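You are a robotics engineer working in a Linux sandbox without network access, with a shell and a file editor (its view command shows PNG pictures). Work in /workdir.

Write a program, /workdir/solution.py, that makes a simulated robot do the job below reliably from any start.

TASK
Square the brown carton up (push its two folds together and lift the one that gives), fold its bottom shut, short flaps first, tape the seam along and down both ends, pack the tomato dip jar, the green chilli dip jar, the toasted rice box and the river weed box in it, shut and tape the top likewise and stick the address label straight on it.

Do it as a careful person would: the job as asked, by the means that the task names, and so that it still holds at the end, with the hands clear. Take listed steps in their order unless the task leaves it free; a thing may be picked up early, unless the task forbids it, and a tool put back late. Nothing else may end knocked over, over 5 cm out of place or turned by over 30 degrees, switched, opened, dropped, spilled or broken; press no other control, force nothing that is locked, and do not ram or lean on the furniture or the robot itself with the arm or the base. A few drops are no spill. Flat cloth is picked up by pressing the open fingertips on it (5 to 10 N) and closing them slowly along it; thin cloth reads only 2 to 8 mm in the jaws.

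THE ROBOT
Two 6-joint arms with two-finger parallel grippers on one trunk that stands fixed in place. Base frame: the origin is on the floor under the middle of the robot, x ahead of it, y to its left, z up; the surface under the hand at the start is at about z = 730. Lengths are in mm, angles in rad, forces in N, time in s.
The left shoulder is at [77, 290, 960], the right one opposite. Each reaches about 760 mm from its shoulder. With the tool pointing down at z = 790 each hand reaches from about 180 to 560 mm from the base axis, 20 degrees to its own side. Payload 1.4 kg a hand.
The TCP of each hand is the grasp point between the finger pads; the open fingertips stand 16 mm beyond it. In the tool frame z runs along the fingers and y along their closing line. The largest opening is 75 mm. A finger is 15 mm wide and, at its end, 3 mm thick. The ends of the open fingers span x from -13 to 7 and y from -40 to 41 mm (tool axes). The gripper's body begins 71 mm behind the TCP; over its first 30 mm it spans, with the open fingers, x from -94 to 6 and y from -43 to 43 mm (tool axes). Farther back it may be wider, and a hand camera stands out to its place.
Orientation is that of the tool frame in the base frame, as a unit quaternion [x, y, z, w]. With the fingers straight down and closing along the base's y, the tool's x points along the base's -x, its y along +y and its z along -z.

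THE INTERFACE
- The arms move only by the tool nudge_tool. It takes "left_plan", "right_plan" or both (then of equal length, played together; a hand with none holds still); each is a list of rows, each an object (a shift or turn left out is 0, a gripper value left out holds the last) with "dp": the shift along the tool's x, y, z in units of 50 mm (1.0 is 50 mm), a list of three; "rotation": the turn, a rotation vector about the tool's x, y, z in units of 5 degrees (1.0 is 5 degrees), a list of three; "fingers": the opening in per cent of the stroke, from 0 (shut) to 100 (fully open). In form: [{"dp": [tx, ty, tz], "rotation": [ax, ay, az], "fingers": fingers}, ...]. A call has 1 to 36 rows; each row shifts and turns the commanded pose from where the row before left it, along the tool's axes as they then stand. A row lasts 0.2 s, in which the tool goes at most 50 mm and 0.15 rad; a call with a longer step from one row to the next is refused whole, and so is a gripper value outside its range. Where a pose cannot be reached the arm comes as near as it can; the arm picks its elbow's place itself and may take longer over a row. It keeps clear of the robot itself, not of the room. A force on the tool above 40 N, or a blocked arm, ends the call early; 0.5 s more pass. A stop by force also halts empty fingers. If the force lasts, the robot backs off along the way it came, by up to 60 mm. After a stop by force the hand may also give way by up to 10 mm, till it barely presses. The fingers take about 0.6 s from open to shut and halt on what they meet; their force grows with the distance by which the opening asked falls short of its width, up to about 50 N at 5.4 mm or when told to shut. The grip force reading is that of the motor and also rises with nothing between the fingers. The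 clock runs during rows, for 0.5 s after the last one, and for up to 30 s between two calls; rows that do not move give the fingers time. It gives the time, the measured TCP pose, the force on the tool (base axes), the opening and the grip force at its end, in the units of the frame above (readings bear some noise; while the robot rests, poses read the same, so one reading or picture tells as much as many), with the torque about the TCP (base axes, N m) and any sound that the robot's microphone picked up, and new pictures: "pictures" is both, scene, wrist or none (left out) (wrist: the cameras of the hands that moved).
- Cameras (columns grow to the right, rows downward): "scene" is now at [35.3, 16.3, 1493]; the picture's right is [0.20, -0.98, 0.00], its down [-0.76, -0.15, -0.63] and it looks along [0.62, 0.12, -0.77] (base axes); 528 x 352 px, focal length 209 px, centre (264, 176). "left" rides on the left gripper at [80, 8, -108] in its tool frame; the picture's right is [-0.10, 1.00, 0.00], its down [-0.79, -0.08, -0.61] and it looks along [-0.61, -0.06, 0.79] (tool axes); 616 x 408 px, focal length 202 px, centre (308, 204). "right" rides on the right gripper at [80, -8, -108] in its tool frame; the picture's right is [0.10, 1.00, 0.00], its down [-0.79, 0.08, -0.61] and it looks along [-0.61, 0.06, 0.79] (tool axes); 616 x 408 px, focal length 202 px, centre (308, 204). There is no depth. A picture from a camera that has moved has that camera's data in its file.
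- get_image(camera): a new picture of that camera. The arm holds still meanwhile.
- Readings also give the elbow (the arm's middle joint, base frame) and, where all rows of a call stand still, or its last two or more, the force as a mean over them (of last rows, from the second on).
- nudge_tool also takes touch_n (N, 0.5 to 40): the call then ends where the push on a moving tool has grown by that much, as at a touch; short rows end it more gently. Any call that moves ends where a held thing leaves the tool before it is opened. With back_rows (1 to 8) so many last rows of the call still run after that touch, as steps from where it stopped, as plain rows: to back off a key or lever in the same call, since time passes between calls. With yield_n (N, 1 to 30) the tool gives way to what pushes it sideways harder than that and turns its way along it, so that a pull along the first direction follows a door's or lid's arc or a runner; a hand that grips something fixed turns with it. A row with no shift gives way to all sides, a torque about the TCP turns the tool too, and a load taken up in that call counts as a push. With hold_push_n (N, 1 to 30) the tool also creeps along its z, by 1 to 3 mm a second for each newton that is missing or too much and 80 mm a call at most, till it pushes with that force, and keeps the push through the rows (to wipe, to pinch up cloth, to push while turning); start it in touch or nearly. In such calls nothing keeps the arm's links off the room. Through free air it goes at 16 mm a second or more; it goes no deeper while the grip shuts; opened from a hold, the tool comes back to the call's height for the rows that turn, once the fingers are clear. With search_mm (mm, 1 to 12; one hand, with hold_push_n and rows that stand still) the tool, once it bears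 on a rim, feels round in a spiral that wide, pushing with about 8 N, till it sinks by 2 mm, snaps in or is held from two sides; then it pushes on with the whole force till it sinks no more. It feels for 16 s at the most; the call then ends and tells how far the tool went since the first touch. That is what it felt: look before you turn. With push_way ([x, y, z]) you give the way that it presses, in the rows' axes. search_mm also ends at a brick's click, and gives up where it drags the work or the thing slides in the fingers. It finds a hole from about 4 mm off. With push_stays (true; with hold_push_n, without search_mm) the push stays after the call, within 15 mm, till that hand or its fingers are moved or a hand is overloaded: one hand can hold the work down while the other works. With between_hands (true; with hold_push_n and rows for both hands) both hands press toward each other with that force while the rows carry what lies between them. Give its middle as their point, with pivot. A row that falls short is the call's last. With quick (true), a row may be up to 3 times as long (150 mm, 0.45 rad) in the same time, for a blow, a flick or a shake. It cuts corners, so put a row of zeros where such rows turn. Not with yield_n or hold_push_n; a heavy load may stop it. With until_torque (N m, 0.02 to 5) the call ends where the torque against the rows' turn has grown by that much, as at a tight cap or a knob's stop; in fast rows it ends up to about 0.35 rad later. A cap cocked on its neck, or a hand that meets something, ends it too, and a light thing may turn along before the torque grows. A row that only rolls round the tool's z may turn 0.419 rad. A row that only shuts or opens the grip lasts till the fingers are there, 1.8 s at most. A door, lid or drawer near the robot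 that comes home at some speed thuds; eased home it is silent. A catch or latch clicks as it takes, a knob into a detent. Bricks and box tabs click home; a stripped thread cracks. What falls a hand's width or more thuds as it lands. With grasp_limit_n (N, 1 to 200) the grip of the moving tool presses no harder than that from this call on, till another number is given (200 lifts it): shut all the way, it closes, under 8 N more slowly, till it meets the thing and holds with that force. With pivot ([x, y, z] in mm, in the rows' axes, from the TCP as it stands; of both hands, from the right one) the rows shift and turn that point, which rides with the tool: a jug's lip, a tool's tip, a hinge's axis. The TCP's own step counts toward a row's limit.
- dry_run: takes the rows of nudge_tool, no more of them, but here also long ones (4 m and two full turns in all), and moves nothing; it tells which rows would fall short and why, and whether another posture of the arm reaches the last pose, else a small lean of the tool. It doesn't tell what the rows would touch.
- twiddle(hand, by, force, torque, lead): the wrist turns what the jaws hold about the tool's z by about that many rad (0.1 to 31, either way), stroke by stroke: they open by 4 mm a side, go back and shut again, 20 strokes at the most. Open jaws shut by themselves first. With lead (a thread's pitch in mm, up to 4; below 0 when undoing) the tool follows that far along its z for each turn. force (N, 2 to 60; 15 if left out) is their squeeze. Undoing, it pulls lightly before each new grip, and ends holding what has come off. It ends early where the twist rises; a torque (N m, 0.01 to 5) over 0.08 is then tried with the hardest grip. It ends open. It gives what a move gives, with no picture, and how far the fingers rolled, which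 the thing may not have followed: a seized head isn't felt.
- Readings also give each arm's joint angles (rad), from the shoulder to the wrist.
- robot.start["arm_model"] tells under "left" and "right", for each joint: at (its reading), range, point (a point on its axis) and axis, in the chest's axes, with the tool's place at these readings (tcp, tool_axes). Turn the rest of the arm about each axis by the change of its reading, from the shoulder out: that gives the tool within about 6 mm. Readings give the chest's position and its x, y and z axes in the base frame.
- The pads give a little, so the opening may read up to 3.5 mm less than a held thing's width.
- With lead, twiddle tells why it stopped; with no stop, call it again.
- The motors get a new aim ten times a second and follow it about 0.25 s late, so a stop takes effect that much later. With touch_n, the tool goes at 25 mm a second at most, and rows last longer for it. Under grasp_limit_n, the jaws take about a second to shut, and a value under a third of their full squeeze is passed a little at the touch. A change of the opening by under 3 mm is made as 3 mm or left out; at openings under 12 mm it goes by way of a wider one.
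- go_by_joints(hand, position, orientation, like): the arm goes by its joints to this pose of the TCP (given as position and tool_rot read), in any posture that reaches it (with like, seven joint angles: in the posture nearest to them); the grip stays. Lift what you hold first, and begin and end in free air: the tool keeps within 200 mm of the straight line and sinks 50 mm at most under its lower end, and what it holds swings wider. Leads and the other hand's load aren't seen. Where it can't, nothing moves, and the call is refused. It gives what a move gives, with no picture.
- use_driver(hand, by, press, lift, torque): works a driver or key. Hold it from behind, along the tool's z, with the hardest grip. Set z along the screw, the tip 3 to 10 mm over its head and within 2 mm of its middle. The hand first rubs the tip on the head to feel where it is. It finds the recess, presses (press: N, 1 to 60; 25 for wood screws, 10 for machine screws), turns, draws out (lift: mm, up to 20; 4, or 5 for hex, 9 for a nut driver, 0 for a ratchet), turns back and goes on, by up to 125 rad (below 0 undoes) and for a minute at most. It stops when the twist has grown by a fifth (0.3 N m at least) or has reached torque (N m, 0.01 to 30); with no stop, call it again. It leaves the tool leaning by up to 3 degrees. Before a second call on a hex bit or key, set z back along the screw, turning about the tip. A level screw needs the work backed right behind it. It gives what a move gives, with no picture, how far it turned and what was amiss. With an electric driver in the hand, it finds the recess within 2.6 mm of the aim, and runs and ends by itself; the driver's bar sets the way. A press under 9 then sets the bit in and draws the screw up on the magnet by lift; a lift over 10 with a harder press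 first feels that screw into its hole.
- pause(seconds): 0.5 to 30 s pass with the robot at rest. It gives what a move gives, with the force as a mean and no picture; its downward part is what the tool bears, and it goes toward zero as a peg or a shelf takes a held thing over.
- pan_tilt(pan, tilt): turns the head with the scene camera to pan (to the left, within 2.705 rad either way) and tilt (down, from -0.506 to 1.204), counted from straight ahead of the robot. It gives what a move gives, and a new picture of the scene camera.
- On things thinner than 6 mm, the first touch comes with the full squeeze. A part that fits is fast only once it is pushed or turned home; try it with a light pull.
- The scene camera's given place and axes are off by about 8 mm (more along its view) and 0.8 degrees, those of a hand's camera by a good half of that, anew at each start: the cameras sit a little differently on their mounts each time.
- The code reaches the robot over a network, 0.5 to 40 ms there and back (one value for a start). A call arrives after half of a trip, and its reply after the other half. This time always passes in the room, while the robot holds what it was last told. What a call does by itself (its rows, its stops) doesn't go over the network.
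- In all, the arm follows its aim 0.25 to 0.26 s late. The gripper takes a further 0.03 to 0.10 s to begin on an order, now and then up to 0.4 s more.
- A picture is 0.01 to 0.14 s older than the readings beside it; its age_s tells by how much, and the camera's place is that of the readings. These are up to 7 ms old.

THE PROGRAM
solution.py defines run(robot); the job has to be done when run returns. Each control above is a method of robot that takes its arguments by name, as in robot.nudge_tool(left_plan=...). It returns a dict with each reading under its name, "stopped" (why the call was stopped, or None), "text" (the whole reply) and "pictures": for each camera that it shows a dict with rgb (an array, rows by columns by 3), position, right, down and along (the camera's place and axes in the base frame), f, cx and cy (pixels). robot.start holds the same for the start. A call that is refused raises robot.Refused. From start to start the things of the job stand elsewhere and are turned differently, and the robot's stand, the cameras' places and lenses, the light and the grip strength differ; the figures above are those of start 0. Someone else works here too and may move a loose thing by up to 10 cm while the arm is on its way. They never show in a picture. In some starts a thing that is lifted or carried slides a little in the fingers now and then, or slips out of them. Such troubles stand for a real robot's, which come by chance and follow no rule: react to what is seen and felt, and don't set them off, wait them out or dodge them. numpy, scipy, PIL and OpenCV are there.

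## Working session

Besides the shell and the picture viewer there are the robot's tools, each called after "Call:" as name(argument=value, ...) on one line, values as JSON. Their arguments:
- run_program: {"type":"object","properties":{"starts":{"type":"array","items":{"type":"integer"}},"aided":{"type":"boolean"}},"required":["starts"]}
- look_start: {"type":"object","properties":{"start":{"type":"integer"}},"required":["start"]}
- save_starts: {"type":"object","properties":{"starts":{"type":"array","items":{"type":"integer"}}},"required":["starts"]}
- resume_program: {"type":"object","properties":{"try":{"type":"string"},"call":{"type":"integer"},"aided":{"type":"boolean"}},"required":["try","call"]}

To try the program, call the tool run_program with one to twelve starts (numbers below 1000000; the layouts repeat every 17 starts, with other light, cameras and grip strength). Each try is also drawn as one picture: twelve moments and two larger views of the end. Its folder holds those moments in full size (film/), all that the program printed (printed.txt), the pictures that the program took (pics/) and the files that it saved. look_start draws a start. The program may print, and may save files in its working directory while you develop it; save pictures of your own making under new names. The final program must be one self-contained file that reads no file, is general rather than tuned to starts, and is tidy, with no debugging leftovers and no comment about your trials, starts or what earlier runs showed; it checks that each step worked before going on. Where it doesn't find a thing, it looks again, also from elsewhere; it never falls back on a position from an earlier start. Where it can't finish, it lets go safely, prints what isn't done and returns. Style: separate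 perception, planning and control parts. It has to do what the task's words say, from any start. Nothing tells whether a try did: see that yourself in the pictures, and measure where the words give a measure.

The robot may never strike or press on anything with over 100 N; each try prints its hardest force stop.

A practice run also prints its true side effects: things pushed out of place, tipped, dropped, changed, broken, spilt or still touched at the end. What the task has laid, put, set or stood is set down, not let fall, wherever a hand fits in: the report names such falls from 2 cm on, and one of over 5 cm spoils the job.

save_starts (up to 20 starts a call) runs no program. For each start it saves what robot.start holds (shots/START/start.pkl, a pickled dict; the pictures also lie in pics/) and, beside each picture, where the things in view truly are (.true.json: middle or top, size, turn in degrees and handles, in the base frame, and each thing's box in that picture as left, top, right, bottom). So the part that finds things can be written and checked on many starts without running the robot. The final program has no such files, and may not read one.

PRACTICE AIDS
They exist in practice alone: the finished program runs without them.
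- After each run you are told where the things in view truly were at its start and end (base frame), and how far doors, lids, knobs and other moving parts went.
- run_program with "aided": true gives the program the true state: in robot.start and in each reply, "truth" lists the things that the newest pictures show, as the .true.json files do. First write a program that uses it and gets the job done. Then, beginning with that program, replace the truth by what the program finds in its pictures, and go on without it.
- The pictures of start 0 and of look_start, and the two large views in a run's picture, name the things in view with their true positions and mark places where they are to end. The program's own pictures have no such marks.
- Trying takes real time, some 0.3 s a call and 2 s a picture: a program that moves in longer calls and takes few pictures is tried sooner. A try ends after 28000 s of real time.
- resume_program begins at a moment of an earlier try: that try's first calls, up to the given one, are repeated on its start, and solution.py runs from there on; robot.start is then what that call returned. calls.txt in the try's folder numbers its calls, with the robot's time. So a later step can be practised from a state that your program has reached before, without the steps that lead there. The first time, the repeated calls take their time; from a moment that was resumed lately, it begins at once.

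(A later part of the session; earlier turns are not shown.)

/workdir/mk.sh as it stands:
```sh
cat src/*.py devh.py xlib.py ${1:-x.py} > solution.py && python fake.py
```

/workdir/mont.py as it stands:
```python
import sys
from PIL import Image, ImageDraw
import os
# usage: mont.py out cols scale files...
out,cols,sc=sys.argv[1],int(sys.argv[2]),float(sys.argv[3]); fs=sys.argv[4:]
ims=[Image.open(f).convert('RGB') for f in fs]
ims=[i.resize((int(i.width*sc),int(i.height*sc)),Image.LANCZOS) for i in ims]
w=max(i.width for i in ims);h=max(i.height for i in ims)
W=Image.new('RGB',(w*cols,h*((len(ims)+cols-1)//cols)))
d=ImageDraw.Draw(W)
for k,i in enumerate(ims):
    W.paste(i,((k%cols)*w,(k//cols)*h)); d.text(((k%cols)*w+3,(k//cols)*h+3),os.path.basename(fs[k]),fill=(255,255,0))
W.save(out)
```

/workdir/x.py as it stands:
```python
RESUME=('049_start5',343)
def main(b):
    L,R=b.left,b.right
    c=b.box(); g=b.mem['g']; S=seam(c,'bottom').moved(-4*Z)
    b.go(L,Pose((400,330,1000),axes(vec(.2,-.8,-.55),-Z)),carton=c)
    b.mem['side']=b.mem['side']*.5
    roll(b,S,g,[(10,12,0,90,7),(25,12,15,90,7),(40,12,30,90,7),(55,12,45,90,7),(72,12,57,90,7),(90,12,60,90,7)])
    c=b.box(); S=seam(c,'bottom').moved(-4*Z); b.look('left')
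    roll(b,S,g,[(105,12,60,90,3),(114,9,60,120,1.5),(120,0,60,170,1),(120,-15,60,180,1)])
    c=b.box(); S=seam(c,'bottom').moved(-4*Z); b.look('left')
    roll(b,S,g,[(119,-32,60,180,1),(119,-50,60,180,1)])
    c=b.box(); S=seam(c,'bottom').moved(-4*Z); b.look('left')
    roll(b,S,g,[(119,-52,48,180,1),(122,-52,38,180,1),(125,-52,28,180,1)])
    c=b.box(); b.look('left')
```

```bash
cd /workdir && cat devh.py xlib.py
```

```text
# ---------------------------------------------------------------- dev only
import pickle, copy, os, time, traceback
np.set_printoptions(precision=1, suppress=True, linewidth=200)
KEEP = ("command", "q_command", "q_goal", "lead", "push", "trim", "fingers", "load", "held")


def plain(o):
    if isinstance(o, Pose): return ("Pose", o.p, o.R)
    if isinstance(o, dict): return {k: plain(v) for k, v in o.items()}
    if isinstance(o, (list, tuple)): return type(o)(plain(v) for v in o)
    if hasattr(o, "__dict__") and type(o).__name__ in globals(): return ("Obj", type(o).__name__, plain(vars(o)))
    return copy.deepcopy(o)


def unplain(o):
    if isinstance(o, tuple) and len(o) == 3 and isinstance(o[0], str) and o[0] == "Pose": return Pose(o[1], o[2])
    if isinstance(o, tuple) and len(o) == 3 and isinstance(o[0], str) and o[0] == "Obj":
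        x = object.__new__(globals()[o[1]]); vars(x).update(unplain(o[2])); return x
    if isinstance(o, dict): return {k: unplain(v) for k, v in o.items()}
    if isinstance(o, (list, tuple)): return type(o)(unplain(v) for v in o)
    return o


class DevRig(Rig):
    """resume = (try, call) or None"""
    def __init__(self, robot, resume=None):
        self.S = int(os.getcwd().split("start")[-1].split("/")[0]) if "start" in os.getcwd() else START
        self.T, self.n, self.snaps, self.views, self.mem, self.truths = {}, 0, {}, [], {}, []
        real = robot.start
        if resume:
            old = pickle.load(open(f"/workdir/runs/{resume[0]}/snaps.pkl", "rb"))
            robot.start = old["start"]
        self.start0 = robot.start
        super().__init__(robot)
        robot.start = real
        self.gauge = Pose()
        if resume:
            self.n = resume[1] if resume[1] is not None else max(k for k in old if k != "start")
            self.snaps = {k: v for k, v in old.items() if k != "start" and k <= self.n}
            s = unplain(old[self.n])
            for h, a in self.arms.items():
                vars(a).update(s[h]); a.model.calibration = s["cal"][h]
                if "left_position" in real: a.read(real)
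                else: vars(a).update(s["read" + h])
            self.calibration.scene, self.gauge, self.mem, self.T = s["cal"]["scene"], s["gauge"], s["mem"], s["T"]
        self.took(real)

    def load_calibration(self):
        c = pickle.load(open(f"/workdir/calib{self.S}.pkl", "rb"))
        for h, a in self.arms.items():
            a.model.calibration = c[h]; a.forget_command()
        self.calibration.scene = c["scene"]
        self.gauge = on_table(*c["place"]) * on_table(*c["true"]).inverse()
        return on_table(*c["place"])

    def snap(self):
        s = {h: {k: getattr(a, k) for k in KEEP} for h, a in self.arms.items()}
        s.update({"read" + h: {k: getattr(a, k) for k in ("read_pose", "q_read", "force", "width")} for h, a in self.arms.items()})
        s.update(cal={"scene": self.calibration.scene, **{h: a.model.calibration for h, a in self.arms.items()}}, gauge=self.gauge, mem=self.mem, T=self.T)
        self.snaps[self.n] = plain(s)

    def took(self, r):
        self.last = r
        if r.get("truth"):
            self.T = dict(self.T, **{t["name"]: t for t in r["truth"]}); self.seen = {t["name"]: t for t in r["truth"]}
        for l in r["text"].split("\n"):
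            if l and not l.startswith(("stopped", "taken", "time", "left_", "right_", "chest", "head", "pictures", "left joints", "right joints", "truth")) and "so far" not in l: print("   >>", l[:200])
        if r.get("stopped"): print("   STOP", r["stopped"][:160])

    def call(self, control, **k):
        if self.n not in self.snaps: self.snap()
        r = super().call(control, **k); self.n += 1; self.took(r)
        return r

    def move(self, *a, soft=False, **k):
        stopped = super().move(*a, **k)
        if getattr(self, "watch", None): self.watch()
        if stopped and not soft: raise Trouble("stopped: " + stopped[:80])
        return stopped

    def park(self, arm, **k):
        self.go(arm, Pose((250, 420, 1000), down(0, 20)) if arm is self.left else Pose((250, -480, 980), down(0, 20)), **k)

    def look(self, camera):
        v = super().look(camera)
        d = {k: x for k, x in vars(v).items() if k != "cache"}
        self.views.append(plain(dict(d, n=self.n, truth=self.last.get("truth"), gauge=self.gauge)))
        return v

    def state(self, tag="", frame=None, arms=None):
        o = f"[{self.n}] {tag}"
        for a in arms or self.arms.values():
            p = a.pose(FINGERTIP); lag = a.goal(FINGERTIP) - p; F = a.force
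            if frame: p, lag, F = frame.local(p), lag @ frame.R, F @ frame.R
            o += f" | {a.name[0].upper()} tip{p} lag{lag} F{F.round(0)} w{a.width:.1f}"
        print(o)

    def carton(self, *more):
        o, e = "   ", ""
        for k, t in sorted(self.seen.items()):
            if k == "brown carton": o += f"C{self.gauge(t['centre']).round(0)} yaw{t['yaw']} tilt{t['tilt']} "
            elif k == "brown carton inside": continue
            elif k.startswith("brown carton"):
                w = k.split(); o += w[2][0].upper() + w[3][0] + f"={t['now']:.0f} "
            elif any(m in k for m in more): e += f"\n   {k}:{ {a: b for a, b in t.items() if a not in ('name', 'box')} } "
        print(o + e)

    def peek(self, *more, cam="scene"):
        self.look(cam); self.carton(*more)

    def save(self):
        self.snap()
        pickle.dump(dict(self.snaps, start=self.start0), open("snaps.pkl", "wb"))
        pickle.dump(self.views, open("views.pkl", "wb"))
        print("calls", self.n)

    def wrench(self, a, at=(0, 0, 0)):
        tool, points, directions = a.model.links(a.q)
        J = np.hstack([cross(directions, tool(at) - points) / 1000, directions])
        return np.linalg.solve(J, (a.q_command - a.q_read) * a.model.STIFFNESS)

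    def true_carton(self):
        c = Carton(Pose()); T = {tuple(k.split()[2:4]): t for k, t in self.seen.items() if k.startswith("brown carton") and "inside" not in k}
        old = {tuple(k.split()[2:4]): t for k, t in self.T.items() if k.startswith("brown carton") and "inside" not in k}
        for k, t in dict(old, **{}).items():
            if k in c.flaps: c.flaps[k] = t["now"]
        for src in (old, T):
            for k, t in src.items():
                if k[1:] == ("wall",): c.shear = 180 - t["now"] if k[0] == "back" else t["now"]
        P = c.panels(); A = [P[k or ("front", "wall")].pose.p for k in T]; B = [t["centre"] for t in T.values()]
        for k, t in T.items():
            if k in c.flaps: A.append(c.flap(*k).p); B.append(t["pivot"])
        A, B = np.array(A), np.array(B, float)
        R = Rotation.align_vectors(B - B.mean(0), A - A.mean(0))[0].as_matrix()
        c.pose = self.gauge * Pose(B.mean(0) - R @ A.mean(0), R)
        return c

    def box(self, tag="", cam="scene"):
        self.look(cam); c = self.true_carton(); R = c.pose.R
        print(f"[{self.n}]", tag, "box", c.pose.p.round(0), "X", (100 * R[:, 0]).round(0), "Y", (100 * R[:, 1]).round(0), f"shear {c.shear:.0f}",
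              " ".join(f"{w[0].upper()}{e[0]}={a:.0f}" for (w, e), a in c.flaps.items() if abs(a) > 1.5))
        return c

    def things(self):
        out = {}
        for k, t in pickle.load(open("/workdir/things.pkl", "rb"))[self.S % 17].items():
            t = self.T.get(k, t)
            P = self.gauge * Pose(t["centre"], rz(t["yaw"]))
            out[k] = [s.placed(P.moved(-29 * Z)) for s in Gun.SOLIDS] if "gun" in k else [Solid(P, t["size"], "jar" in k or "die" in k)]
        return out

    def space(self, arm, opening=None, carton=None, touch=False, skip=(), other=True, **k):
        solids = [s for n, ss in self.things().items() if not any(x in n for x in skip) for s in ss]
        near = [Space.FLOOR] + (carton.solids() if carton else [])
        o = self.left if arm is self.right else self.right
        return Space(arm.model, arm.fingers * .75 if opening is None else opening, solids + ([] if touch else near), near if touch else (),
                     body_balls(o.model, o.q_goal, o.fingers * .75, o.held) if other else None, arm.held, **k)

    def go(self, arm, to, opening=None, **k):
        q = to if isinstance(to, np.ndarray) else self.ik(arm, to)
        way = self.space(arm, opening, **k).route(arm.q_goal, q)
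        return self.move(**{arm.name: [Go(w, opening) for w in way]}, speed=230, spin=.7)

    def spy(self, arm, target, offset, **k):
        a, t = grid(range(0, 360, 15), (10, 22, 32))
        P = Pose(target + offset, axes(-vec(*offset), vec(1, .01, .02)) @ rz(a) @ rx(-t)) * arm.model.mount().inverse()
        try: i = self.space(arm, **k).best(P[:, None], .2 * np.abs(arm.model.inverse(P)[0] - arm.q_goal).max(1) + np.abs(t - 22) / 100, enough=25)
        except Trouble: return print("!! no view", offset)
        self.go(arm, P[i], **k); return self.look(arm.name)

    def ik(self, arm, pose):
        q, margin = arm.model.inverse(pose)
        if margin < 0: print("   !! ik", arm.name, pose.p, round(margin, 2), np.round(q, 2).tolist())
        return q


def run(robot):
    b = DevRig(robot, RESUME)
    try: main(b)
    except Exception: traceback.print_exc(file=__import__("sys").stdout)
    finally: b.save()


RESUME = None
START = 5
def plan_pinch(b,c,path,axis,lead,at=vec(0,0,0)):
    """axis: carton axis from left hand to right hand"""
    L,R=b.left,b.right; out={}
    half=abs(axis@Carton.HALF)
    F=axes(axis,Y)   # z along pinch axis
    for arm,sg in ((L,1),(R,-1)):
        n=sg*axis    # pushing direction
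        if arm is lead:
            a,s=grid(range(-45,46,5),range(0,360,10))
            Rr=axes(n,Y)@rz(s)@ry(a); tip=np.stack([np.where(a>0,-13,7)*(a!=0),0*a,0*a+16],-1)
            G=tip_pose(at-n*half,Rr,tip); P=[p*G for p in path]; op=66; cost=np.abs(a)/300
        else:
            a,s,r=grid((35,50,65),range(-60,61,20),range(0,360,20))
            Rr=axes(path[0].R@n,Z)@rz(s)@ry(-a)@rz(r)
            nl=np.swapaxes(Rr,1,2)@(path[0].R@n); tip=np.stack([np.where(nl[:,0]>0,7,-13),np.sign(nl[:,1])*3,0*a+16],-1)
            P=[tip_pose(p(at-n*half),rz(heading(p.R@n)-heading(path[0].R@n))@Rr,tip) for p in path]; op=0; cost=a/300+np.abs(s)/400
        m=np.full(len(a),1.)
        for i,(p,Pi) in enumerate(zip(path,P)):
            k=np.nonzero(m>0)[0]
            sp=b.space(arm,op,other=False); sp.near=c.copy(p).solids()
            row=[Pi[k]]+([Pi[k].moved(-30*p.R@n)] if i in (0,len(path)-1) else [])+([P[i-1][k]] if i else [])
            m[k]=np.minimum(m[k],sp.rate(Pose.stack(row[:2] if i in (0,len(path)-1) else row[:1],1),enough=12))
        i=int(np.argmax(m-cost)); print(arm.name,'a',a[i],'s',s[i],'merit',round(m[i],2))
        out[arm]=([Pi[i] for Pi in P],tip[i],op,n)
    return out

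def pinch(b,c,path,axis,lead,at=vec(0,0,0),F=6,peek=()):
    L,R=b.left,b.right
    plan=plan_pinch(b,c,path,axis,lead,at)
    def step(i,gap,f,w=0):
        return {a.name:Go(P[i].moved(-gap*path[i].R@n),push=f*path[i].R@n+w*Z,at=tip) for a,(P,tip,op,n) in plan.items()}
    for a,(P,tip,op,n) in plan.items(): b.go(a,P[0].moved(-30*path[0].R@n),op,carton=c)
    b.move(**step(0,10,0)); b.settle(L,R); b.state('near')
    b.move(**step(0,0,0),speed=40); b.move(**step(0,0,F),speed=50); b.state('pinch'); b.box()
    for i in range(1,len(path)):
        b.move(**step(i,0,F,.6*(i<len(path)-1)),speed=90,spin=.5)
        if i in peek: b.state(); b.box(i); print('      want',path[i].p.round(0),(100*path[i].R[:,1]).round(0))
    b.move(**step(-1,0,0),speed=50); b.move(**step(-1,30,0),speed=60); b.box('free')

def shift_by_flap(b,c,goal,end,walls=('front','back','left','right')):
    best=(-9,)
    for arm in (b.left,b.right):
        for wall in walls:
            if abs(c.flaps[wall,end])>15: continue
            u,a,f=grid((-30,0,30),range(-60,61,15),(0,180))
            G=c.flap(wall,end)*Pose(np.stack([u,50+0*u,0*u],-1),rz(a)@axes(-Y,X)@rz(f))
            P=c.pose*G
            m=b.space(arm,40,carton=c,other=False).rate(Pose.stack([P.backed(55),P],1),enough=8)
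            m=np.minimum(m,b.space(arm,40,other=False).rate(Pose.stack([c.pose.towards(goal,t)*G for t in (0,.5,1)]+[(goal*G).backed(55)],1)))
            s=m-np.abs(u)/300-np.abs(a)/500; i=int(np.argmax(s))
            if s[i]>best[0]: best=(s[i],arm,wall,G[i],u[i],a[i])
    s,arm,wall,G,u,a=best; print(arm.name,wall,u,a,round(s,2)); h=arm.name; P=c.pose*G
    b.go(arm,P.backed(55),40,carton=c); b.settle(arm); b.move(**{h:P},speed=80); b.grip(arm,0)
    b.move(**{h:[c.pose.towards(goal,t).moved(25*Z)*G for t in (0,.33,.66,1)]+[(goal*G).moved(3*Z)]},speed=100); b.settle(arm,within=3,tries=1)
    b.grip(arm,40); b.move(**{h:(goal*G).backed(65)},speed=90)



def hold_flap(b,c,arm,wall,end,towards,turn=0):
    u,a,f,bend=grid((40,60,75),range(-90,91,10),(0,180),(-10,0,8))
    bend=bend+c.flaps[wall,end]*(c.flaps[wall,end]>15); F=c.flap(wall,end); u=u*np.sign((c.pose.R@F.R[:,0])@towards)
    g=Pose(np.stack([u,55+0*u,0*u],-1),rz(a)@axes(-Y,X)@rz(f)); P=c.pose*c.flap(wall,end,bend)*g
    m=b.space(arm,40,carton=c).rate(Pose.stack([P.backed(55),P],1),enough=6,supple=.15)
    if turn:
        c2=c.copy(); c2.flaps.update({(w,end):90 for w in('left','right')}); c2.flaps[wall,end]=turn
        Q=c.pose*c2.flap(wall,end)*g
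        m=np.minimum(m,b.space(arm,20,carton=c2,touch=True,other=False,free_balls=FINGER_BALLS).rate(Pose.stack([P,c.pose*c2.flap(wall,end,turn/2)*g,Q,Q.backed(50)],1)[:,2:],enough=4,supple=.15))
    i=int(np.argmax(m+np.abs(u)/300-np.abs(a)/900-np.abs(bend-c.flaps[wall,end])/40-.3*P.R[:,:,2]@towards)); print('hold',u[i],a[i],f[i],bend[i],round(m[i],2)); P=P[i]
    b.go(arm,P.backed(55),40,carton=c); b.settle(arm); b.move(**{arm.name:P},speed=80); b.grip(arm,0); print('   width',arm.width)
    c.flaps[wall,end]=bend[i]
    return g[i]

def flap_torque(wall,a):
    return (1.4 if wall in('front','back') else 1)*(0.08+0.55*np.radians(a-.6*max(0,a-10)))

_z=np.arange(16,-40,-2.)
FINGER=np.array([(x,y,z) for z in _z for x in (6.5,np.interp(-z,(-16,0,20,35,45),(-13,-22,-42,-62,-94))) for y in np.array((1,-1))*np.interp(-z,(-16,20,55),(3,10,25))])
TIP=vec(-3,0,16)
def touching(F,Rm,u,rho):
    """tool poses whose shut fingers just touch the outer face of flap frame F; also the push per unit of normal force"""
    Rl=F.R.T@Rm; P=(FINGER-TIP)@np.swapaxes(Rl,-1,-2)
    def depth(rho): return np.where(P[...,1]+rho<=75,P[...,2],-99).max(-1)
    slope=np.clip((depth(rho-6)-depth(rho+2))/8,0,1.5)
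    tip=F(np.stack(np.broadcast_arrays(u,rho,-1.75-depth(rho)),-1))
    return tip_pose(tip,Rm,TIP),(F.R[:,2]-slope[...,None]*F.R[:,1])

def pushed_to(c,wall,end,pose):
    P=(c.pose*c.flap(wall,end,0)).local(pose(FINGER)); rho=np.hypot(P[:,1],P[:,2])
    a=np.degrees(np.arctan2(P[:,2],P[:,1])+1.75/rho)
    return a[rho<=max(75,rho.min()+1)].max(),rho.min()

def plan_push(b,c,arm,wall,end,target,along,other=True):
    az=heading(c.pose.p-arm.model.chain.base)
    p,s,r=grid(range(-10,61,10),range(-60,61,10),range(-120,121,15))
    Rm=down(az,p)@rx(s)@rz(r)
    u=along*np.sign(c.flap(wall,end).R[:,0]@(X if wall in('front','back') else Z))
    def at(c,a,k,off=0):
        F=c.pose*c.flap(wall,end,a)
        P,n=touching(F,Rm[k],u,np.interp(a,(0,60),(52,61))); return P.moved(-off*F.R[:,2]),n
    slope=lambda a:np.sqrt(np.maximum(norm(at(c,a,slice(None))[1])**2-1,0))
    edge=slope(70)+slope(target); m=np.where((edge<.3)&(slope(0)<1.45),1.,-1)
    for a,off in ((0,15),(45,0),(90,0),(target,0)):
        k=np.nonzero(m>0)[0]; c2=c.copy(); c2.flaps[wall,end]=a
        sp=b.space(arm,0,other=other,free_balls=FINGER_BALLS-8); P=c2.panels(); sp.near=[P.pop((wall,end)).placed(c.pose)]
        sp.solids+=[s_.placed(c.pose) for kk,s_ in P.items() if not(kk[1]==end and c.flaps[kk]>75 )]
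        m[k]=np.minimum(m[k],sp.rate(at(c,a,k,off)[0][:,None],enough=12,supple=.2))
    cost=.5*(1+Rm[:,2,2])+.2*np.abs(slope(0)-.6)+edge
    i=int(np.argmax(np.where(m>0,m-cost-np.abs(r)/900,-9))); print(arm.name,wall,'p s r',p[i],s[i],r[i],'m',round(m[i],2),'d',Rm[i,:,2]*100,'x',Rm[i,:,0]*100,'slope',slope(0)[i].round(2))
    return lambda c,a,off=0: at(c,a,i,off)

def crease(b,c,arm,wall,end,target,holder,along=0,pin=6,log=True):
    at=plan_push(b,c,arm,wall,end,target,along); h=arm.name
    a=c.flaps[wall,end]
    b.go(arm,at(c,a,18)[0],0,carton=c); b.settle(arm)
    b.move(**{h:at(c,a)[0],holder.name:Go(push=-pin*Z)},speed=60)
    held=holder.pose.p; extra=0; c0=c.pose; c=c.copy()
    for i in range(22):
        goal=min(a+16,target+4); P,n=at(c,goal)
        f=np.clip(flap_torque(wall,goal)/.065+extra,0,17)*n
        b.move(**{h:Go(P,push=f,at=TIP),holder.name:Go(push=-f*(1,1,0)-pin*Z,at=vec(0,0,0))},speed=70)
        c.pose=c0.moved((holder.pose.p-held)*(1,1,0))
        a,rho=pushed_to(c,wall,end,arm.pose)
        way=unit(n); k=1/(way@np.linalg.solve(arm.model.stiffness(arm.q,TIP),way))
        extra+=.6*k*np.radians(goal-a)*60
        if log: print(f'[{b.n}] goal {goal:.0f} at {a:.0f} rho {rho:.0f} f {norm(f):.1f} k {k:.2f} shift',c.pose.p-c0.p,'lag',arm.lag,'F',arm.force.round(0))
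        if log and i%4==3: b.box()
        if a>target-3: break
    return c,at,a

def relax(b,c,arm,at,a,back,holder=None):
    w={arm.name:[Go(at(c,a)[0],push=0*Z)]+[at(c,t)[0] for t in np.linspace(a,back,4)[1:]]+[at(c,back)[0].moved(25*Z)]}
    if holder: w[holder.name]=Go(push=0*Z)
    b.move(**w,speed=70)

def turn_flap(b,c,arm,wall,end,g,angles):
    b.move(**{arm.name:[Go(c.pose*c.flap(wall,end,t)*g,push=-3*Z,at=vec(0,0,0)) for t in angles]},speed=60,spin=.5)

def let_go(b,c,arm,wall,end,g,angles):
    P=[c.pose*c.flap(wall,end,t)*g for t in angles]
    b.move(**{arm.name:[Go(p,push=0*Z) for p in P]},speed=60,spin=.5); b.grip(arm,30); b.move(**{arm.name:P[-1].backed(55)},speed=80)

def plan_shut(b,c,end,x,arm):
    up=Carton.ENDS[end]*c.pose.R[:,1]; right=c.pose.R[:,0]*np.sign(c.pose.R[:,0]@-Y)
    lean,tip,f=grid(range(30,66,5),(0,),(1,-1))
    Rm=axes(-up*cos(lean)[:,None]+right*sin(lean)[:,None],f[:,None]*right)
    def at(a,k):
        corner=np.stack([np.where(f[k]>0,-13,7),0*f[k],16+0*f[k]],-1)
        return tip_pose(c.pose.p+right*x+up*(48+3.5+64*cos(a)),Rm[k],corner),corner
    k=np.arange(len(f)); sp=b.space(arm,60,other=False); c2=c.copy(); c2.flaps.update({(w,end):90 for w in Carton.HINGE}); sp.near=c2.solids()
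    m=sp.rate(Pose.stack([at(a,k)[0] for a in (0,45,90)],1)); print('shut',np.c_[lean,f,m*100].astype(int).tolist())
    i=int(np.argmax(m-np.abs(lean-45)/100))
    return lambda a:at(a,i)

def gun_at(S,u,h,tilt):
    """S: seam frame (origin top middle, x = way of taping, z up). roller centre at (u,0,h); tilt of the handle toward +x"""
    R=ry(tilt)@np.array([[0,-1,0],[0,0,1],[-1,0,0.]])
    return S*Pose(np.stack(np.broadcast_arrays(u,0.,h),-1)-apply(R,Gun.ROLLER),R)

def standing(x,y,hd,end):
    """carton pose standing with the given end up on the open flaps"""
    up=Carton.ENDS[end]
    return Pose((x,y,TABLE+123.5),rz(hd)@np.array([[1,0,0],[0,0,-up],[0,up,0.]]))

def gun_pose(b):
    t=b.T['red tape gun']; return b.gauge*Pose(t['centre']-29*Z,rz(t['yaw']))

def take_gun(b,G,g,c):
    R=b.right; P=G*g
    b.go(R,P.backed(70),55,carton=c); b.settle(R); b.move(right=P.backed(15),speed=80); b.settle(R,tries=1); b.move(right=P,speed=50); b.grip(R,0); b.state('gun',arms=[R])
    g=G.inverse()*R.pose; R.load=(Gun.WEIGHT,g.inverse()(Gun.BALANCE))
    return g

def lay_gun(b,G,g):
    R=b.right
    b.move(right=(G*g).moved(12*Z),speed=80); b.settle(R,tries=2); b.move(right=G*g,speed=40); R.load=(0.,np.zeros(3)); R.trim=R.trim*0
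    b.move(right=G*g,speed=40); b.state('laid',arms=[R]); b.grip(R,55); b.move(right=(G*g).backed(75))

def shut_both(b,c,end,x=-55):
    L=b.left; at=plan_shut(b,c,end,x,L)
    b.go(L,at(20)[0],75,carton=c); b.settle(L)
    P0,t=at(90); top=P0(t)[2]; op=75; L.push=0*Z
    for i in range(22):
        h=L.pose(t)[2]-top
        op=min(op,np.interp(h,(4,14,24,32,38),(24,32,46,60,75)))
        goal=max(h-14,-6)
        b.move(left=Go(P0.moved(goal*Z),op,L.push,t),speed=70)
        lag=L.goal(t)-L.pose(t); push=L.push+.9*L.model.stiffness(L.q,t)@lag; L.push=push*min(1,28/norm(push))
        if h<3: break
    b.state(f'shut {L.push}',arms=[L])

def seam(c,end):
    up=Carton.ENDS[end]*c.pose.R[:,1]; way=c.pose.R[:,0]*np.sign(c.pose.R[:,0]@Y)
    return Pose(c.pose.p+51.5*up,axes(up,way))

def gun_balls(g):
    return np.vstack([s.placed(g.inverse()).balls(24) for s in Gun.SOLIDS])

def tape_truth(b):
    for k,t in b.seen.items():
        if 'tape' in k: print('    ',k,{a:v for a,v in t.items() if a not in('name','box','size','handles','foot_top_z')})

def roll(b,S,g,path,tag='',speed=45):
    """path rows: u,h,tilt,normal angle (0 = +x, 90 = down, 180 = -x),force"""
    R=b.right; at=g.inverse()(Gun.ROLLER); side=b.mem.get('side',0*Z)
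    for u,h,t,a,f in path:
        n=S.R@vec(cos(a),0,-sin(a)); side=side-n*(side@n)
        b.move(right=Go(gun_at(S,u,h,t)*g,push=f*n+side,at=at),speed=speed,spin=.4,soft=True)
        lag=R.goal(at)-R.pose(at); lag-=n*(lag@n); side=side+.6*R.model.stiffness(R.q,at)@lag
        G=(S.inverse()*R.pose*g.inverse()).R
        print(f'[{b.n}]',tag,(u,h,t),'roller',S.local(R.pose(at)),f'tilt {np.degrees(np.arctan2(-G[0,0],-G[2,0])):.0f}','F',(R.force+4.3*Z)@S.R,'side',side@S.R)
    b.mem['side']=side
```

```bash
cd /workdir && cat src/20_perception.py && cat fake.py lib.py last.sh && sed -n 1,40p src/30_planning.py | tail -22
```

```text
# ======================================================================
# Perception
# ======================================================================

class View:
    """One picture, with the camera's pose (x right, y down, z ahead)."""

    def __init__(self, name, picture):
        self.name, self.rgb = name, np.asarray(picture["rgb"])
        self.f, self.centre = picture["f"], vec(picture["cx"], picture["cy"])
        R = np.array([picture["right"], picture["down"], picture["along"]], float).T
        self.given = Pose(picture["position"], Rotation.from_matrix(R).as_matrix())
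        self.pose, self.q, self.tool, self.opening = self.given, None, None, None
        self.cache = {}

    def project(self, points, pose=None):
        local = (pose or self.pose).local(points)
        depth = local[..., 2]
        return local[..., :2] / np.maximum(depth, 1)[..., None] * self.f + self.centre, depth

    def rays(self, pixels):
        flat = (np.asarray(pixels, float) - self.centre) / self.f
        return np.concatenate([flat, np.ones_like(flat[..., :1])], -1) @ self.pose.R.T

    def at_height(self, pixels, z):
        rays = self.rays(pixels)
        return self.pose.p + rays * ((z - self.pose.p[2]) / rays[..., 2:])

    def sample(self, image, pixels, order=1, outside=np.nan):
        return map_coordinates(image, [pixels[..., 1] - 0.5, pixels[..., 0] - 0.5],
                               order=order, cval=outside)

    def cached(self, key, make):
        if key not in self.cache:
            self.cache[key] = make()
        return self.cache[key]

    def warmth(self):
        """Red over green and blue: high on lit card, low on all around it."""
        return self.cached("warmth", lambda: cv2.GaussianBlur(
            self.rgb.astype(np.float32) @ np.float32([1, -0.5, -0.5]), (0, 0), 0.7))

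    def hands(self):
        """Where the dark grey grippers may be in the picture."""
        def make():
            rgb = self.rgb.astype(np.float32)
            dark = (rgb.max(2) < 80) & (rgb.max(2) - rgb.min(2) < 16)
            dark = cv2.morphologyEx(dark.astype(np.uint8), cv2.MORPH_OPEN, np.ones((6, 6)))
            return cv2.dilate(dark, np.ones((9, 9)))
        return self.cached("hands", make)


class Edges:
    """Points on edges, with each edge's direction and the side that is outside."""

    def __init__(self, points, along, outward):
        self.points, self.along, self.outward = points, along, outward

    @staticmethod
    def of_segments(segments, spacing=4.0):
        rows = []
        for a, b, outward in segments:
            a, b = vec(*a), vec(*b)
            count = max(2, int(np.linalg.norm(b - a) / spacing))
            rows += [(p, unit(b - a), outward) for p in np.linspace(a, b, count)]
        return Edges(*np.array(rows, float).transpose(1, 0, 2))

    def placed(self, pose):
        return Edges(pose(self.points), self.along @ pose.R.T, self.outward @ pose.R.T)

    def subset(self, keep):
        return Edges(self.points[keep], self.along[keep], self.outward[keep])


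def edge_normals(view, pose, edges):
    pixels, depth = view.project(edges.points, pose)
    along = view.project(edges.points + edges.along, pose)[0] - pixels
    normals = along[:, ::-1] * (1, -1) / np.maximum(np.linalg.norm(along, axis=1), 1e-6)[:, None]
    outward = view.project(edges.points + edges.outward, pose)[0] - pixels
    normals *= np.where((outward * normals).sum(1) < 0, -1, 1)[:, None]
    return pixels, normals, depth


def strongest_step(steps, offsets):
    """Place and height of each row's peak, between samples."""
    rows = np.arange(len(steps))
    k = np.clip(steps.argmax(1), 1, len(offsets) - 2)
    a, b, c = steps[rows, k - 1], steps[rows, k], steps[rows, k + 1]
    return offsets[k] + 0.25 * np.clip((a - c) / np.minimum(a - 2 * b + c, -1e-6), -2, 2), b


def find_warm_edges(view, pose, edges, reach):
    """Seek, across each edge, the place where lit card ends."""
    pixels, normals, depth = edge_normals(view, pose, edges)
    offsets = np.arange(-reach - 1, reach + 1.01, 0.5)
    line = pixels[:, None] + offsets[None, :, None] * normals[:, None]
    profile = view.sample(view.warmth(), line)
    steps = np.nan_to_num(profile[:, :-4] - profile[:, 4:])
    steps *= view.sample(view.hands(), line[:, 2:-2], 0, 1) == 0
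    shift, height = strongest_step(steps, offsets[2:-2])
    return pixels + shift[:, None] * normals, normals, (height > 14) & (depth > 30)


def pixel_gradients(view, pose, points, normals):
    """How a point's picture moves along its normal as the point moves in the room."""
    local = pose.local(points)
    depth = np.maximum(local[:, 2:], 1)
    along = -(normals * local[:, :2]).sum(1, keepdims=True) / depth
    return np.hstack([normals, along]) * view.f / depth @ pose.R.T


def camera_jacobian(pose, points, gradients):
    """Derivatives by the camera's shift and turn, both in base axes."""
    return np.hstack([-gradients, -cross(points - pose.p, gradients)])


def twist(before, after):
    return np.concatenate([after.p - before.p, log_rot(after.R @ before.R.T)])


def twisted(pose, change):
    return Pose(pose.p + change[:3], exp_rot(change[3:]) @ pose.R)


def flat_outline():
    """The outline of the flat carton's upper face, in the carton's frame."""
    segments = [((-105, -40, 7), (-105, 40, 7), -X), ((255, -44, 12.4), (255, 44, 12.4), X)]
    for s in (1, -1):
        segments += [((-101.5, s * 52, 7), (-101.5, s * 116, 7), -X),
                     ((251.5, s * 52, 12.4), (251.5, s * 119, 12.4), X),
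                     ((52, s * 123.5, 12.4), (247, s * 123.5, 12.4), s * Y),
                     ((-97, s * 120, 7.3), (38, s * 120, 12.2), s * Y)]
    return Edges.of_segments(segments)


def match_outline(view, edges, spread, reaches):
    """Shift and turn one camera till known edges fit its picture.

    Returns the camera's pose and the edge points with where they were found.
    """
    change, prior = np.zeros(6), np.diag(1 / spread ** 2)
    for reach in reaches:
        targets, normals, found = find_warm_edges(view, twisted(view.pose, change), edges, reach)
        for _ in range(4):
            pose = twisted(view.pose, change)
            errors = ((view.project(edges.points, pose)[0] - targets) * normals).sum(1)
            J = camera_jacobian(pose, edges.points, pixel_gradients(view, pose, edges.points, normals))
            weights = found / (1 + (errors / max(0.5, reach / 5)) ** 2) * (0.03 if reach > 10 else 2)
            change -= np.linalg.solve(J.T @ (J * weights[:, None]) + prior,
                                      J.T @ (weights * errors) + prior @ change)
    return twisted(view.pose, change), targets, normals, found, found & (np.abs(errors) < 1)


def shut_fingertip(view):
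    """The pixel of the shut fingers' tip, or None."""
    guess = view.project(view.tool((5, 0, 16)))[0].astype(int)
    left, top = guess - (22, 22)
    patch = view.rgb[top:top + 56, left:left + 45].astype(np.float32).max(2)
    finger = np.percentile(patch[-6:], 15)
    ground = np.median(patch[:12])
    if ground < finger + 50 or np.percentile(patch[:8], 2) < (ground + finger) / 2:
        return None
    cover = np.clip((ground - patch) / (ground - finger), 0, 1)
    count, labels = cv2.connectedComponents((cover > 0.5).astype(np.uint8))
    blob = labels == labels[-1, np.argmax(cv2.blur(cover, (9, 1))[-1])]
    row = np.argmax(blob.any(1))
    if not 6 < row < 42 or blob[row + 8].sum() > 16:
        return None
    columns = np.nonzero(blob[row + 1:row + 7])[1]
    column = int(round(columns.mean()))
    return vec(left + columns.mean() + 0.5, top + row + 2 - cover[row - 2:row + 2, column].sum())


class Calibration:
    """Fits both arms' errors and all cameras' mounts to views of the flat carton."""
    SCENE_SPREAD = np.concatenate([[6, 6, 14], np.radians([0.8] * 3)])
    VIEW_SPREAD = np.concatenate([[0.7] * 3, np.radians([0.15] * 3)])
    SEEN_TIP = vec(5.0, 0, 16)

    def __init__(self, models):
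        self.models, self.scene = models, np.zeros(6)
        self.slices = {"left": slice(0, 15), "right": slice(15, 30), "scene": slice(30, 36)}

    def camera(self, view, values=None):
        if view.name == "scene":
            values = self.scene if values is None else values
            return view.given * Pose(values[:3], exp_rot(values[3:]))
        model = self.models[view.name]
        return model.camera(view.q, model.calibration if values is None else values)

    def fit(self, views, place):
        """Calibrate; place is the carton's (x, y, yaw). Returns it and the usable views' count."""
        outline = flat_outline()
        tips = {hand: [shut_fingertip(v) for v in views if v.name == hand and v.opening < 1]
                for hand in self.models}
        x = np.concatenate([self.models["left"].calibration, self.models["right"].calibration,
                            self.scene, place])
        for rough in (True, False, False):
            edges, matches = outline.placed(on_table(*x[36:])), []
            for view in views:
                view.pose = self.camera(view)
                if rough:
                    match = match_outline(view, edges, vec(15, 15, 15, 0.06, 0.06, 0.06),
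                                          (40, 30, 20, 12, 8, 5, 3, 3))
                else:
                    match = match_outline(view, edges, vec(3, 3, 3, 0.01, 0.01, 0.01), (8, 5, 3, 3))
                _, targets, normals, found, good = match
                if good.sum() > max(50, 0.8 * found.sum()):
                    matches.append((view, outline.points[good], targets[good], normals[good]))
            for _ in range(5):
                x -= self.step(x, matches, tips)
            for hand, model in self.models.items():
                model.calibration = x[self.slices[hand]].copy()
            self.scene = x[self.slices["scene"]].copy()
        return x[36:], {name: sum(m[0].name == name for m in matches) for name in self.slices}

    def step(self, x, matches, tips):
        spread = np.concatenate([ArmModel.SPREAD, ArmModel.SPREAD, self.SCENE_SPREAD])
        H = np.diag(np.concatenate([1 / spread ** 2, [1e-6] * 3]))
        g = np.concatenate([x[:36] / spread ** 2, np.zeros(3)])
        carton = on_table(*x[36:])
        for view, local, targets, normals in matches:
            part = self.slices[view.name]
            pose, points = self.camera(view, x[part]), carton(local)
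            errors = ((view.project(points, pose)[0] - targets) * normals).sum(1)
            gradients = pixel_gradients(view, pose, points, normals)
            by_camera = camera_jacobian(pose, points, gradients)
            J = np.zeros((len(points), len(x)))
            J[:, part] = by_camera @ self.derivative(
                lambda values: twist(pose, self.camera(view, values)), x[part])
            J[:, 36:38] = gradients[:, :2]
            J[:, 38] = np.radians(cross(points - carton.p, gradients)[:, 2])
            noise = by_camera * self.VIEW_SPREAD
            W = np.linalg.inv(noise @ noise.T + 0.6 ** 2 * np.eye(len(points)))
            W /= 1 + max(0, errors @ W @ errors / len(points) - 0.5)
            H += J.T @ W @ J
            g += J.T @ W @ errors
        for hand, model in self.models.items():
            part = self.slices[hand]
            found = [tip for tip in tips[hand] if tip is not None]
            view = next((m[0] for m in matches if m[0].name == hand), None)

            def extra(values):
                home = vec(0, 0.45, 1.45, 1.25, 1.57, 0)
                shift = model.chain.forward(home + values[:6]).p - model.chain.forward(home).p
                errors = (shift + values[6:9]) / 4
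                if view is None or len(found) < 2:
                    return errors
                pixel = view.project(self.SEEN_TIP, model.mount(values))[0]
                return np.concatenate([errors, (pixel - np.median(found, 0)) / 0.7])
            J = self.derivative(extra, x[part])
            H[part, part] += J.T @ J
            g[part] += J.T @ extra(x[part])
        return np.linalg.solve(H, g)

    @staticmethod
    def derivative(function, values, h=1e-4):
        at = function(values)
        return np.array([(function(values + h * e) - at) / h for e in np.eye(len(values))]).T
"""kinematic stand-in: catches errors and unreachable poses before a real run"""
import pickle,os,numpy as np,sys,io,contextlib
os.makedirs('/tmp/fk',exist_ok=True); os.chdir('/tmp/fk')
g={}; exec(compile(open('/workdir/solution.py').read(),'solution.py','exec'),g)
Pose,Rot=g['Pose'],g['Rotation']
S=int(sys.argv[1]) if len(sys.argv)>1 else g['START']; g['START']=S
class F:
    class Refused(Exception): pass
    def __init__(s):
        s.start=pickle.load(open(f'/workdir/shots/{S%17}/start.pkl','rb')); s.r=dict(s.start,stopped=None,text='',truth=None)
        s.A={h:g['Arm'](h,s.start) for h in('left','right')}; s.t=0
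        if g['RESUME']:
            old=pickle.load(open(f"/workdir/runs/{g['RESUME'][0]}/snaps.pkl",'rb')); n=g['RESUME'][1] or max(k for k in old if k!='start'); st=g['unplain'](old[n])
            for h,a in s.A.items(): a.command,a.q_command,a.width=st[h]['command'],st[h]['q_command'],st['read'+h]['width']
            s.r['truth']=min(pickle.load(open(f"/workdir/runs/{g['RESUME'][0]}/views.pkl",'rb')),key=lambda v:abs(v['n']-n-.4)+1000*(v['name']!='scene'))['truth']
        s.start=dict(s.rep(),arm_model=s.start['arm_model'])
    def rep(s):
        r=dict(s.r)
        for h,a in s.A.items():
            P=a.model.chain.forward(a.q_command); r[h+'_position']=P.p; r[h+'_tool_rot']=Rot.from_matrix(P.R).as_quat(); r[h+'_joint angles']=np.insert(a.q_command,2,0); r[h+'_grip_width']=a.width
        return r
    def nudge_tool(s,**k):
        for h,a in s.A.items():
            for row in k.get(h+'_plan',[]):
                a.command=a.command*Pose(np.array(row['dp'])*50,g['exp_rot'](np.radians(np.array(row['rotation'])*5))); a.q_command=a.model.chain.inverse(a.command)[0]
                if 'fingers' in row: a.width=row['fingers']*.75
        return s.rep()
    def __getattr__(s,n): return lambda **k: s.rep()
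o=io.StringIO()
with contextlib.redirect_stdout(o): g['run'](F())
t=o.getvalue()
if len(sys.argv)>2: print(t)
print(t[t.index('Traceback'):] if 'Traceback' in t else 'ok', *[l for l in t.split('\n') if '!!' in l or l.startswith('calls')],sep='\n')
import glob,pickle,sys,time
exec(''.join(open(f).read() for f in sorted(glob.glob('/workdir/src/*.py')))+open('/workdir/devh.py').read())
def arms(s=5,cal=True):
    st=pickle.load(open(f'/workdir/shots/{s}/start.pkl','rb')); A={h:Arm(h,st) for h in ('left','right')}
    if cal:
        c=pickle.load(open(f'/workdir/calib{s}.pkl','rb'))
        for h in A: A[h].model.calibration=c[h]
    return A['left'],A['right']
def views(run):
    out=[]
    for d in pickle.load(open(f'/workdir/runs/{run}/views.pkl','rb')):
        v=object.__new__(View); vars(v).update(unplain(d)); v.cache={}; out.append(v)
    return out
def reach(a,P):
    q,m=a.model.inverse(P,vec(heading(P.p-a.model.chain.points[0])/57.3,.8,1.2,.6,1.57,0))
    return q,m,np.minimum(q-a.model.chain.low,a.model.chain.high-q).min()
def rect(v,F,xr,yr,z=0,sc=3,g=20):
    """picture of view v on plane z of frame F; x right, y up"""
    xs=np.arange(xr[0],xr[1],1/sc); ys=np.arange(yr[1],yr[0],-1/sc)
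    P=np.stack([*np.meshgrid(xs,ys),np.full((len(ys),len(xs)),z)],-1)
    uv=(v.project(F(P))[0]-.5).astype(np.float32)
    im=cv2.remap(np.ascontiguousarray(v.rgb[...,::-1]),uv[...,0],uv[...,1],cv2.INTER_CUBIC)
    if not g: return im
    ov=im.copy()
    for x in range(int(np.ceil(xr[0]/g))*g,int(xr[1]),g):
        u=int((x-xr[0])*sc); cv2.line(ov,(u,0),(u,im.shape[0]),(0,255,255),1); cv2.putText(im,str(x),(u+1,10),0,.35,(255,0,0))
    for y in range(int(np.ceil(yr[0]/g))*g,int(yr[1]),g):
        u=int((yr[1]-y)*sc); cv2.line(ov,(0,u),(im.shape[1],u),(0,255,255),1); cv2.putText(im,str(y),(0,u-1),0,.35,(255,0,0))
    return cv2.addWeighted(ov,.25,im,.75,0)
#!/bin/sh
# last.sh n cols scale [pattern]: montage of the last n pictures of the newest run
d=${D:-$(ls -d runs/*/ | tail -1)}; python mont.py pics/a.png $2 $3 $(ls $d/pics/*$4.png | grep -v /000_ | tail -$1)
TIP_BALLS, FINGER_BALLS = 10, 22
ARM_RADII = vec(34, 44, 36, 36, 38, 40, 58, 42, 42)


def body_balls(model, q, opening, held=None):
    """Centres and radii of the balls that fill an arm and what it holds."""
    tool, points, directions = model.links(q)
    hand = hand_balls(opening)
    hand = hand if held is None else np.vstack([hand, held])
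    centres = tool.p[..., None, :] + hand[:, :3] @ np.swapaxes(tool.R, -1, -2)
    shoulder, elbow, wrist, swivel = np.moveaxis(points[..., 1:5, :], -2, 0)
    arm = [swivel - 68 * model.chain.side * directions[..., 4, :]]
    arm += [wrist + (elbow - wrist) * part for part in (0, 0.2, 0.4, 0.6, 0.8, 1)]
    arm += [elbow + (shoulder - elbow) * part for part in (0.3, 0.6)]
    return np.concatenate([centres, np.stack(arm, -2)], -2), np.concatenate([hand[:, 3], ARM_RADII])


def distance_to(solids, centres, radii):
    """The least distance of each set of balls from some solids."""
    least = np.full(centres.shape[:-2], 200.0)
    low, high = centres.min(tuple(range(centres.ndim - 1))), centres.max(tuple(range(centres.ndim - 1)))
    for solid in solids:
```

```bash
cd /workdir && sed -i 's/axes(vec(.2,-.8,-.55),-Z))/axes(vec(.3,-.8,-.5),vec(-.5,0,-1)))/' x.py && ./mk.sh
```

```text
ok
calls 368
```

Call:
resume_program(try="049_start5", call=343, aided=true)

```text
start 5: the program ran to its end; ended at 410 s after 25 calls; force stops 0; side effects: ct gun is still touched; picture: runs/050_start5/film.png
truly, at the start (base frame, mm): brown carton middle [442.0, -131.0, 732.0], turned -83.0 degrees; tomato dip jar middle [474.0, 133.0, 763.0], turned -75.0 degrees; brown carton inside top [400.0, -136.0, 808.0], turned -83.0 degrees; green chilli dip jar middle [381.0, 132.0, 763.0], turned -157.0 degrees; toasted rice box middle [627.0, 25.0, 750.0], turned 73.0 degrees; river weed box middle [582.0, 121.0, 747.0], turned -123.0 degrees; address label middle [736.0, 132.0, 805.0], turned -97.0 degrees; brown carton left bottom flap middle [356.0, -112.0, 738.0], turned to 0.0 degrees (shut 90.0, open 0.0); brown carton front bottom flap middle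 [356.0, -142.0, 732.0], turned to 0.0 degrees (shut 90.0, open 0.0); brown carton left wall middle [438.0, -101.0, 738.0], turned to 2.0 degrees (shut 90.0, open 0.0); brown carton back bottom flap middle [376.0, -291.0, 741.0], turned to 0.0 degrees (shut 90.0, open 0.0); black die middle [516.0, 440.0, 742.0], turned -90.0 degrees; brass die middle [516.0, 360.0, 742.0], turned -90.0 degrees; brown carton back wall middle [461.0, -280.0, 741.0], turned to 178.0 degrees (shut 90.0, open 0.0); brown carton left top flap middle [520.0, -91.0, 738.0], turned to 0.0 degrees (shut 90.0, open 0.0); brown carton front top flap middle [528.0, -120.0, 732.0], turned to 0.0 degrees (shut 90.0, open 0.0)
truly, at the end (base frame, mm): brown carton middle [399.0, -194.0, 850.0], turned -72.0 degrees; tomato dip jar middle [474.0, 133.0, 763.0], turned -75.0 degrees; brown carton inside top [471.0, -171.0, 894.0], turned -72.0 degrees; green chilli dip jar middle [381.0, 132.0, 763.0], turned -157.0 degrees; toasted rice box middle [627.0, 25.0, 750.0], turned 73.0 degrees; river weed box middle [582.0, 121.0, 747.0], turned -123.0 degrees; address label middle [736.0, 132.0, 805.0], turned -97.0 degrees; red tape gun middle [429.0, -30.0, 1007.0], turned -62.0 degrees; brown carton left bottom flap middle [449.0, -107.0, 896.0], turned to 90.0 degrees (shut 90.0, open 0.0); brown carton left wall middle [439.0, -70.0, 852.0], turned to 89.1 degrees (shut 90.0, open 0.0); brown carton back bottom flap middle [508.0, -161.0, 901.0], turned to 90.2 degrees (shut 90.0, open 0.0); brown carton front bottom flap middle [434.0, -183.0, 899.0], turned to 90.3 degrees (shut 90.0, open 0.0); brown carton back wall middle [545.0, -149.0, 854.0], turned to 90.9 degrees (shut 90.0, open 0.0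); brass die middle [516.0, 360.0, 742.0], turned -90.0 degrees; copper die middle [516.0, 280.0, 742.0], turned -90.0 degrees; brown carton left top flap middle [441.0, -70.0, 770.0], turned to 0.2 degrees (shut 90.0, open 0.0)
truly, parts that move: brown carton left bottom flap turns from 90 (shut) to 0 (open) degrees: 0 at the start, 0 to 90 on the way, 90 at the end; brown carton front bottom flap turns from 90 (shut) to 0 (open) degrees: 0 at the start, 0 to 90.4 on the way, 90.3 at the end; brown carton left wall turns from 90 (shut) to 0 (open) degrees: 2 at the start, 2 to 89.2 on the way, 89.1 at the end; brown carton back bottom flap turns from 90 (shut) to 0 (open) degrees: 0 at the start, 0 to 90.3 on the way, 90.2 at the end; brown carton back wall turns from 90 (shut) to 0 (open) degrees: 178 at the start, 90.8 to 178 on the way, 90.9 at the end; brown carton left top flap turns from 90 (shut) to 0 (open) degrees: 0 at the start, -0.4 to 1.4 on the way, 0.2 at the end; brown carton front top flap turns from 90 (shut) to 0 (open) degrees: 0 at the start, -27 to 0 on the way, -27 at the end; brown carton right bottom flap turns from 90 (shut) to 0 (open) degrees: 90 at the start, 90 to 90 on the way, 90 at the end
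[344]  box [ 460. -153.  852.] X [ 32. -95.   0.] Y [   3.    1. -100.] shear 89 Fb=90 Ft=-27 Rb=90 Bb=90 Lb=90
   >> heard: rip
[346]  (10, 12, 0) roller [ 12.3 -18.7  13.8] tilt -1 F [-0.5  0.2  8.9] side [-1.3  7.5  3.9]
[347]  (25, 12, 15) roller [ 19.7 -11.6  14.4] tilt 14 F [ 0.2 -0.9 11.9] side [-0.4 10.7  2.5]
   >> heard: rip
[348]  (40, 12, 30) roller [-3.5 25.5 10. ] tilt 37 F [ 0.1 -2.8 15.1] side [ 1.6 11.   0.8]
[349]  (55, 12, 45) roller [-18.5  70.8  11.5] tilt 60 F [-2.1 -0.2 10.6] side [6.3 6.6 5.2]
[350]  (72, 12, 57) roller [70.4 22.4  4.2] tilt 57 F [-1.5  0.6 14.3] side [ 4.2  2.8 -0.6]
   >> heard: snap, rip
[351]  (90, 12, 60) roller [90.1  8.2  2.9] tilt 60 F [-4.2  1.5 12.1] side [ 3.4  1.5 -0.2]
[352]  box [ 460. -153.  852.] X [ 32. -95.   0.] Y [   3.    1. -100.] shear 89 Fb=90 Ft=-27 Rb=90 Bb=90 Lb=90
[354]  (105, 12, 60) roller [145.5  -8.4 -30.4] tilt 50 F [-0.  -0.8  1.5] side [ 0.7 -0.3 -1.4]
[355]  (114, 9, 60) roller [141.7  -7.4 -51.6] tilt 52 F [-1.8 -0.6 -0.2] side [-1.2 -1.9  0.8]
[356]  (120, 0, 60) roller [127.5  -7.6 -39. ] tilt 57 F [-1.   1.1  1. ] side [ 1.6 -0.2  5.3]
[357]  (120, -15, 60) roller [104.5   6.  -21.4] tilt 62 F [-0.2 -0.3  1.6] side [-0.2 -0.9  5.9]
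[358]  box [ 463. -162.  852.] X [ 32. -95.  -0.] Y [   2.    1. -100.] shear 89 Fb=90 Ft=-27 Rb=90 Bb=90 Lb=90
[360]  (119, -32, 60) roller [103.1   6.6 -35. ] tilt 62 F [ 0.8 -1.7  0.4] side [-0.4 -1.9  6.1]
[361]  (119, -50, 60) roller [103.5   2.2 -49.2] tilt 62 F [-0.  -0.4  0.7] side [-0.2 -2.2  6. ]
[362]  box [ 467. -173.  852.] X [ 31. -95.  -0.] Y [   2.    1. -100.] shear 89 Fb=90 Ft=-27 Rb=90 Bb=90 Lb=90
[364]  (119, -52, 48) roller [115.6  -9.9 -52.6] tilt 47 F [ 1.9 -0.8 -0.1] side [ 1.1 -0.2  6.6]
[365]  (122, -52, 38) roller [118.5 -13.6 -46.5] tilt 37 F [ 0.6  0.9 -1.1] side [1.2 2.5 7.1]
   >> heard: snap
[366]  (125, -52, 28) roller [120.8 -18.  -45.4] tilt 27 F [ 1.8 -0.8  0.5] side [1.5 6.6 8.6]
[367]  box [ 467. -173.  852.] X [ 31. -95.  -0.] Y [   2.    1. -100.] shear 89 Fb=90 Ft=-27 Rb=90 Bb=90 Lb=90
calls 368
```

```bash
cd /workdir && ./last.sh 4 2 1 left
```

```text
(no output)
```

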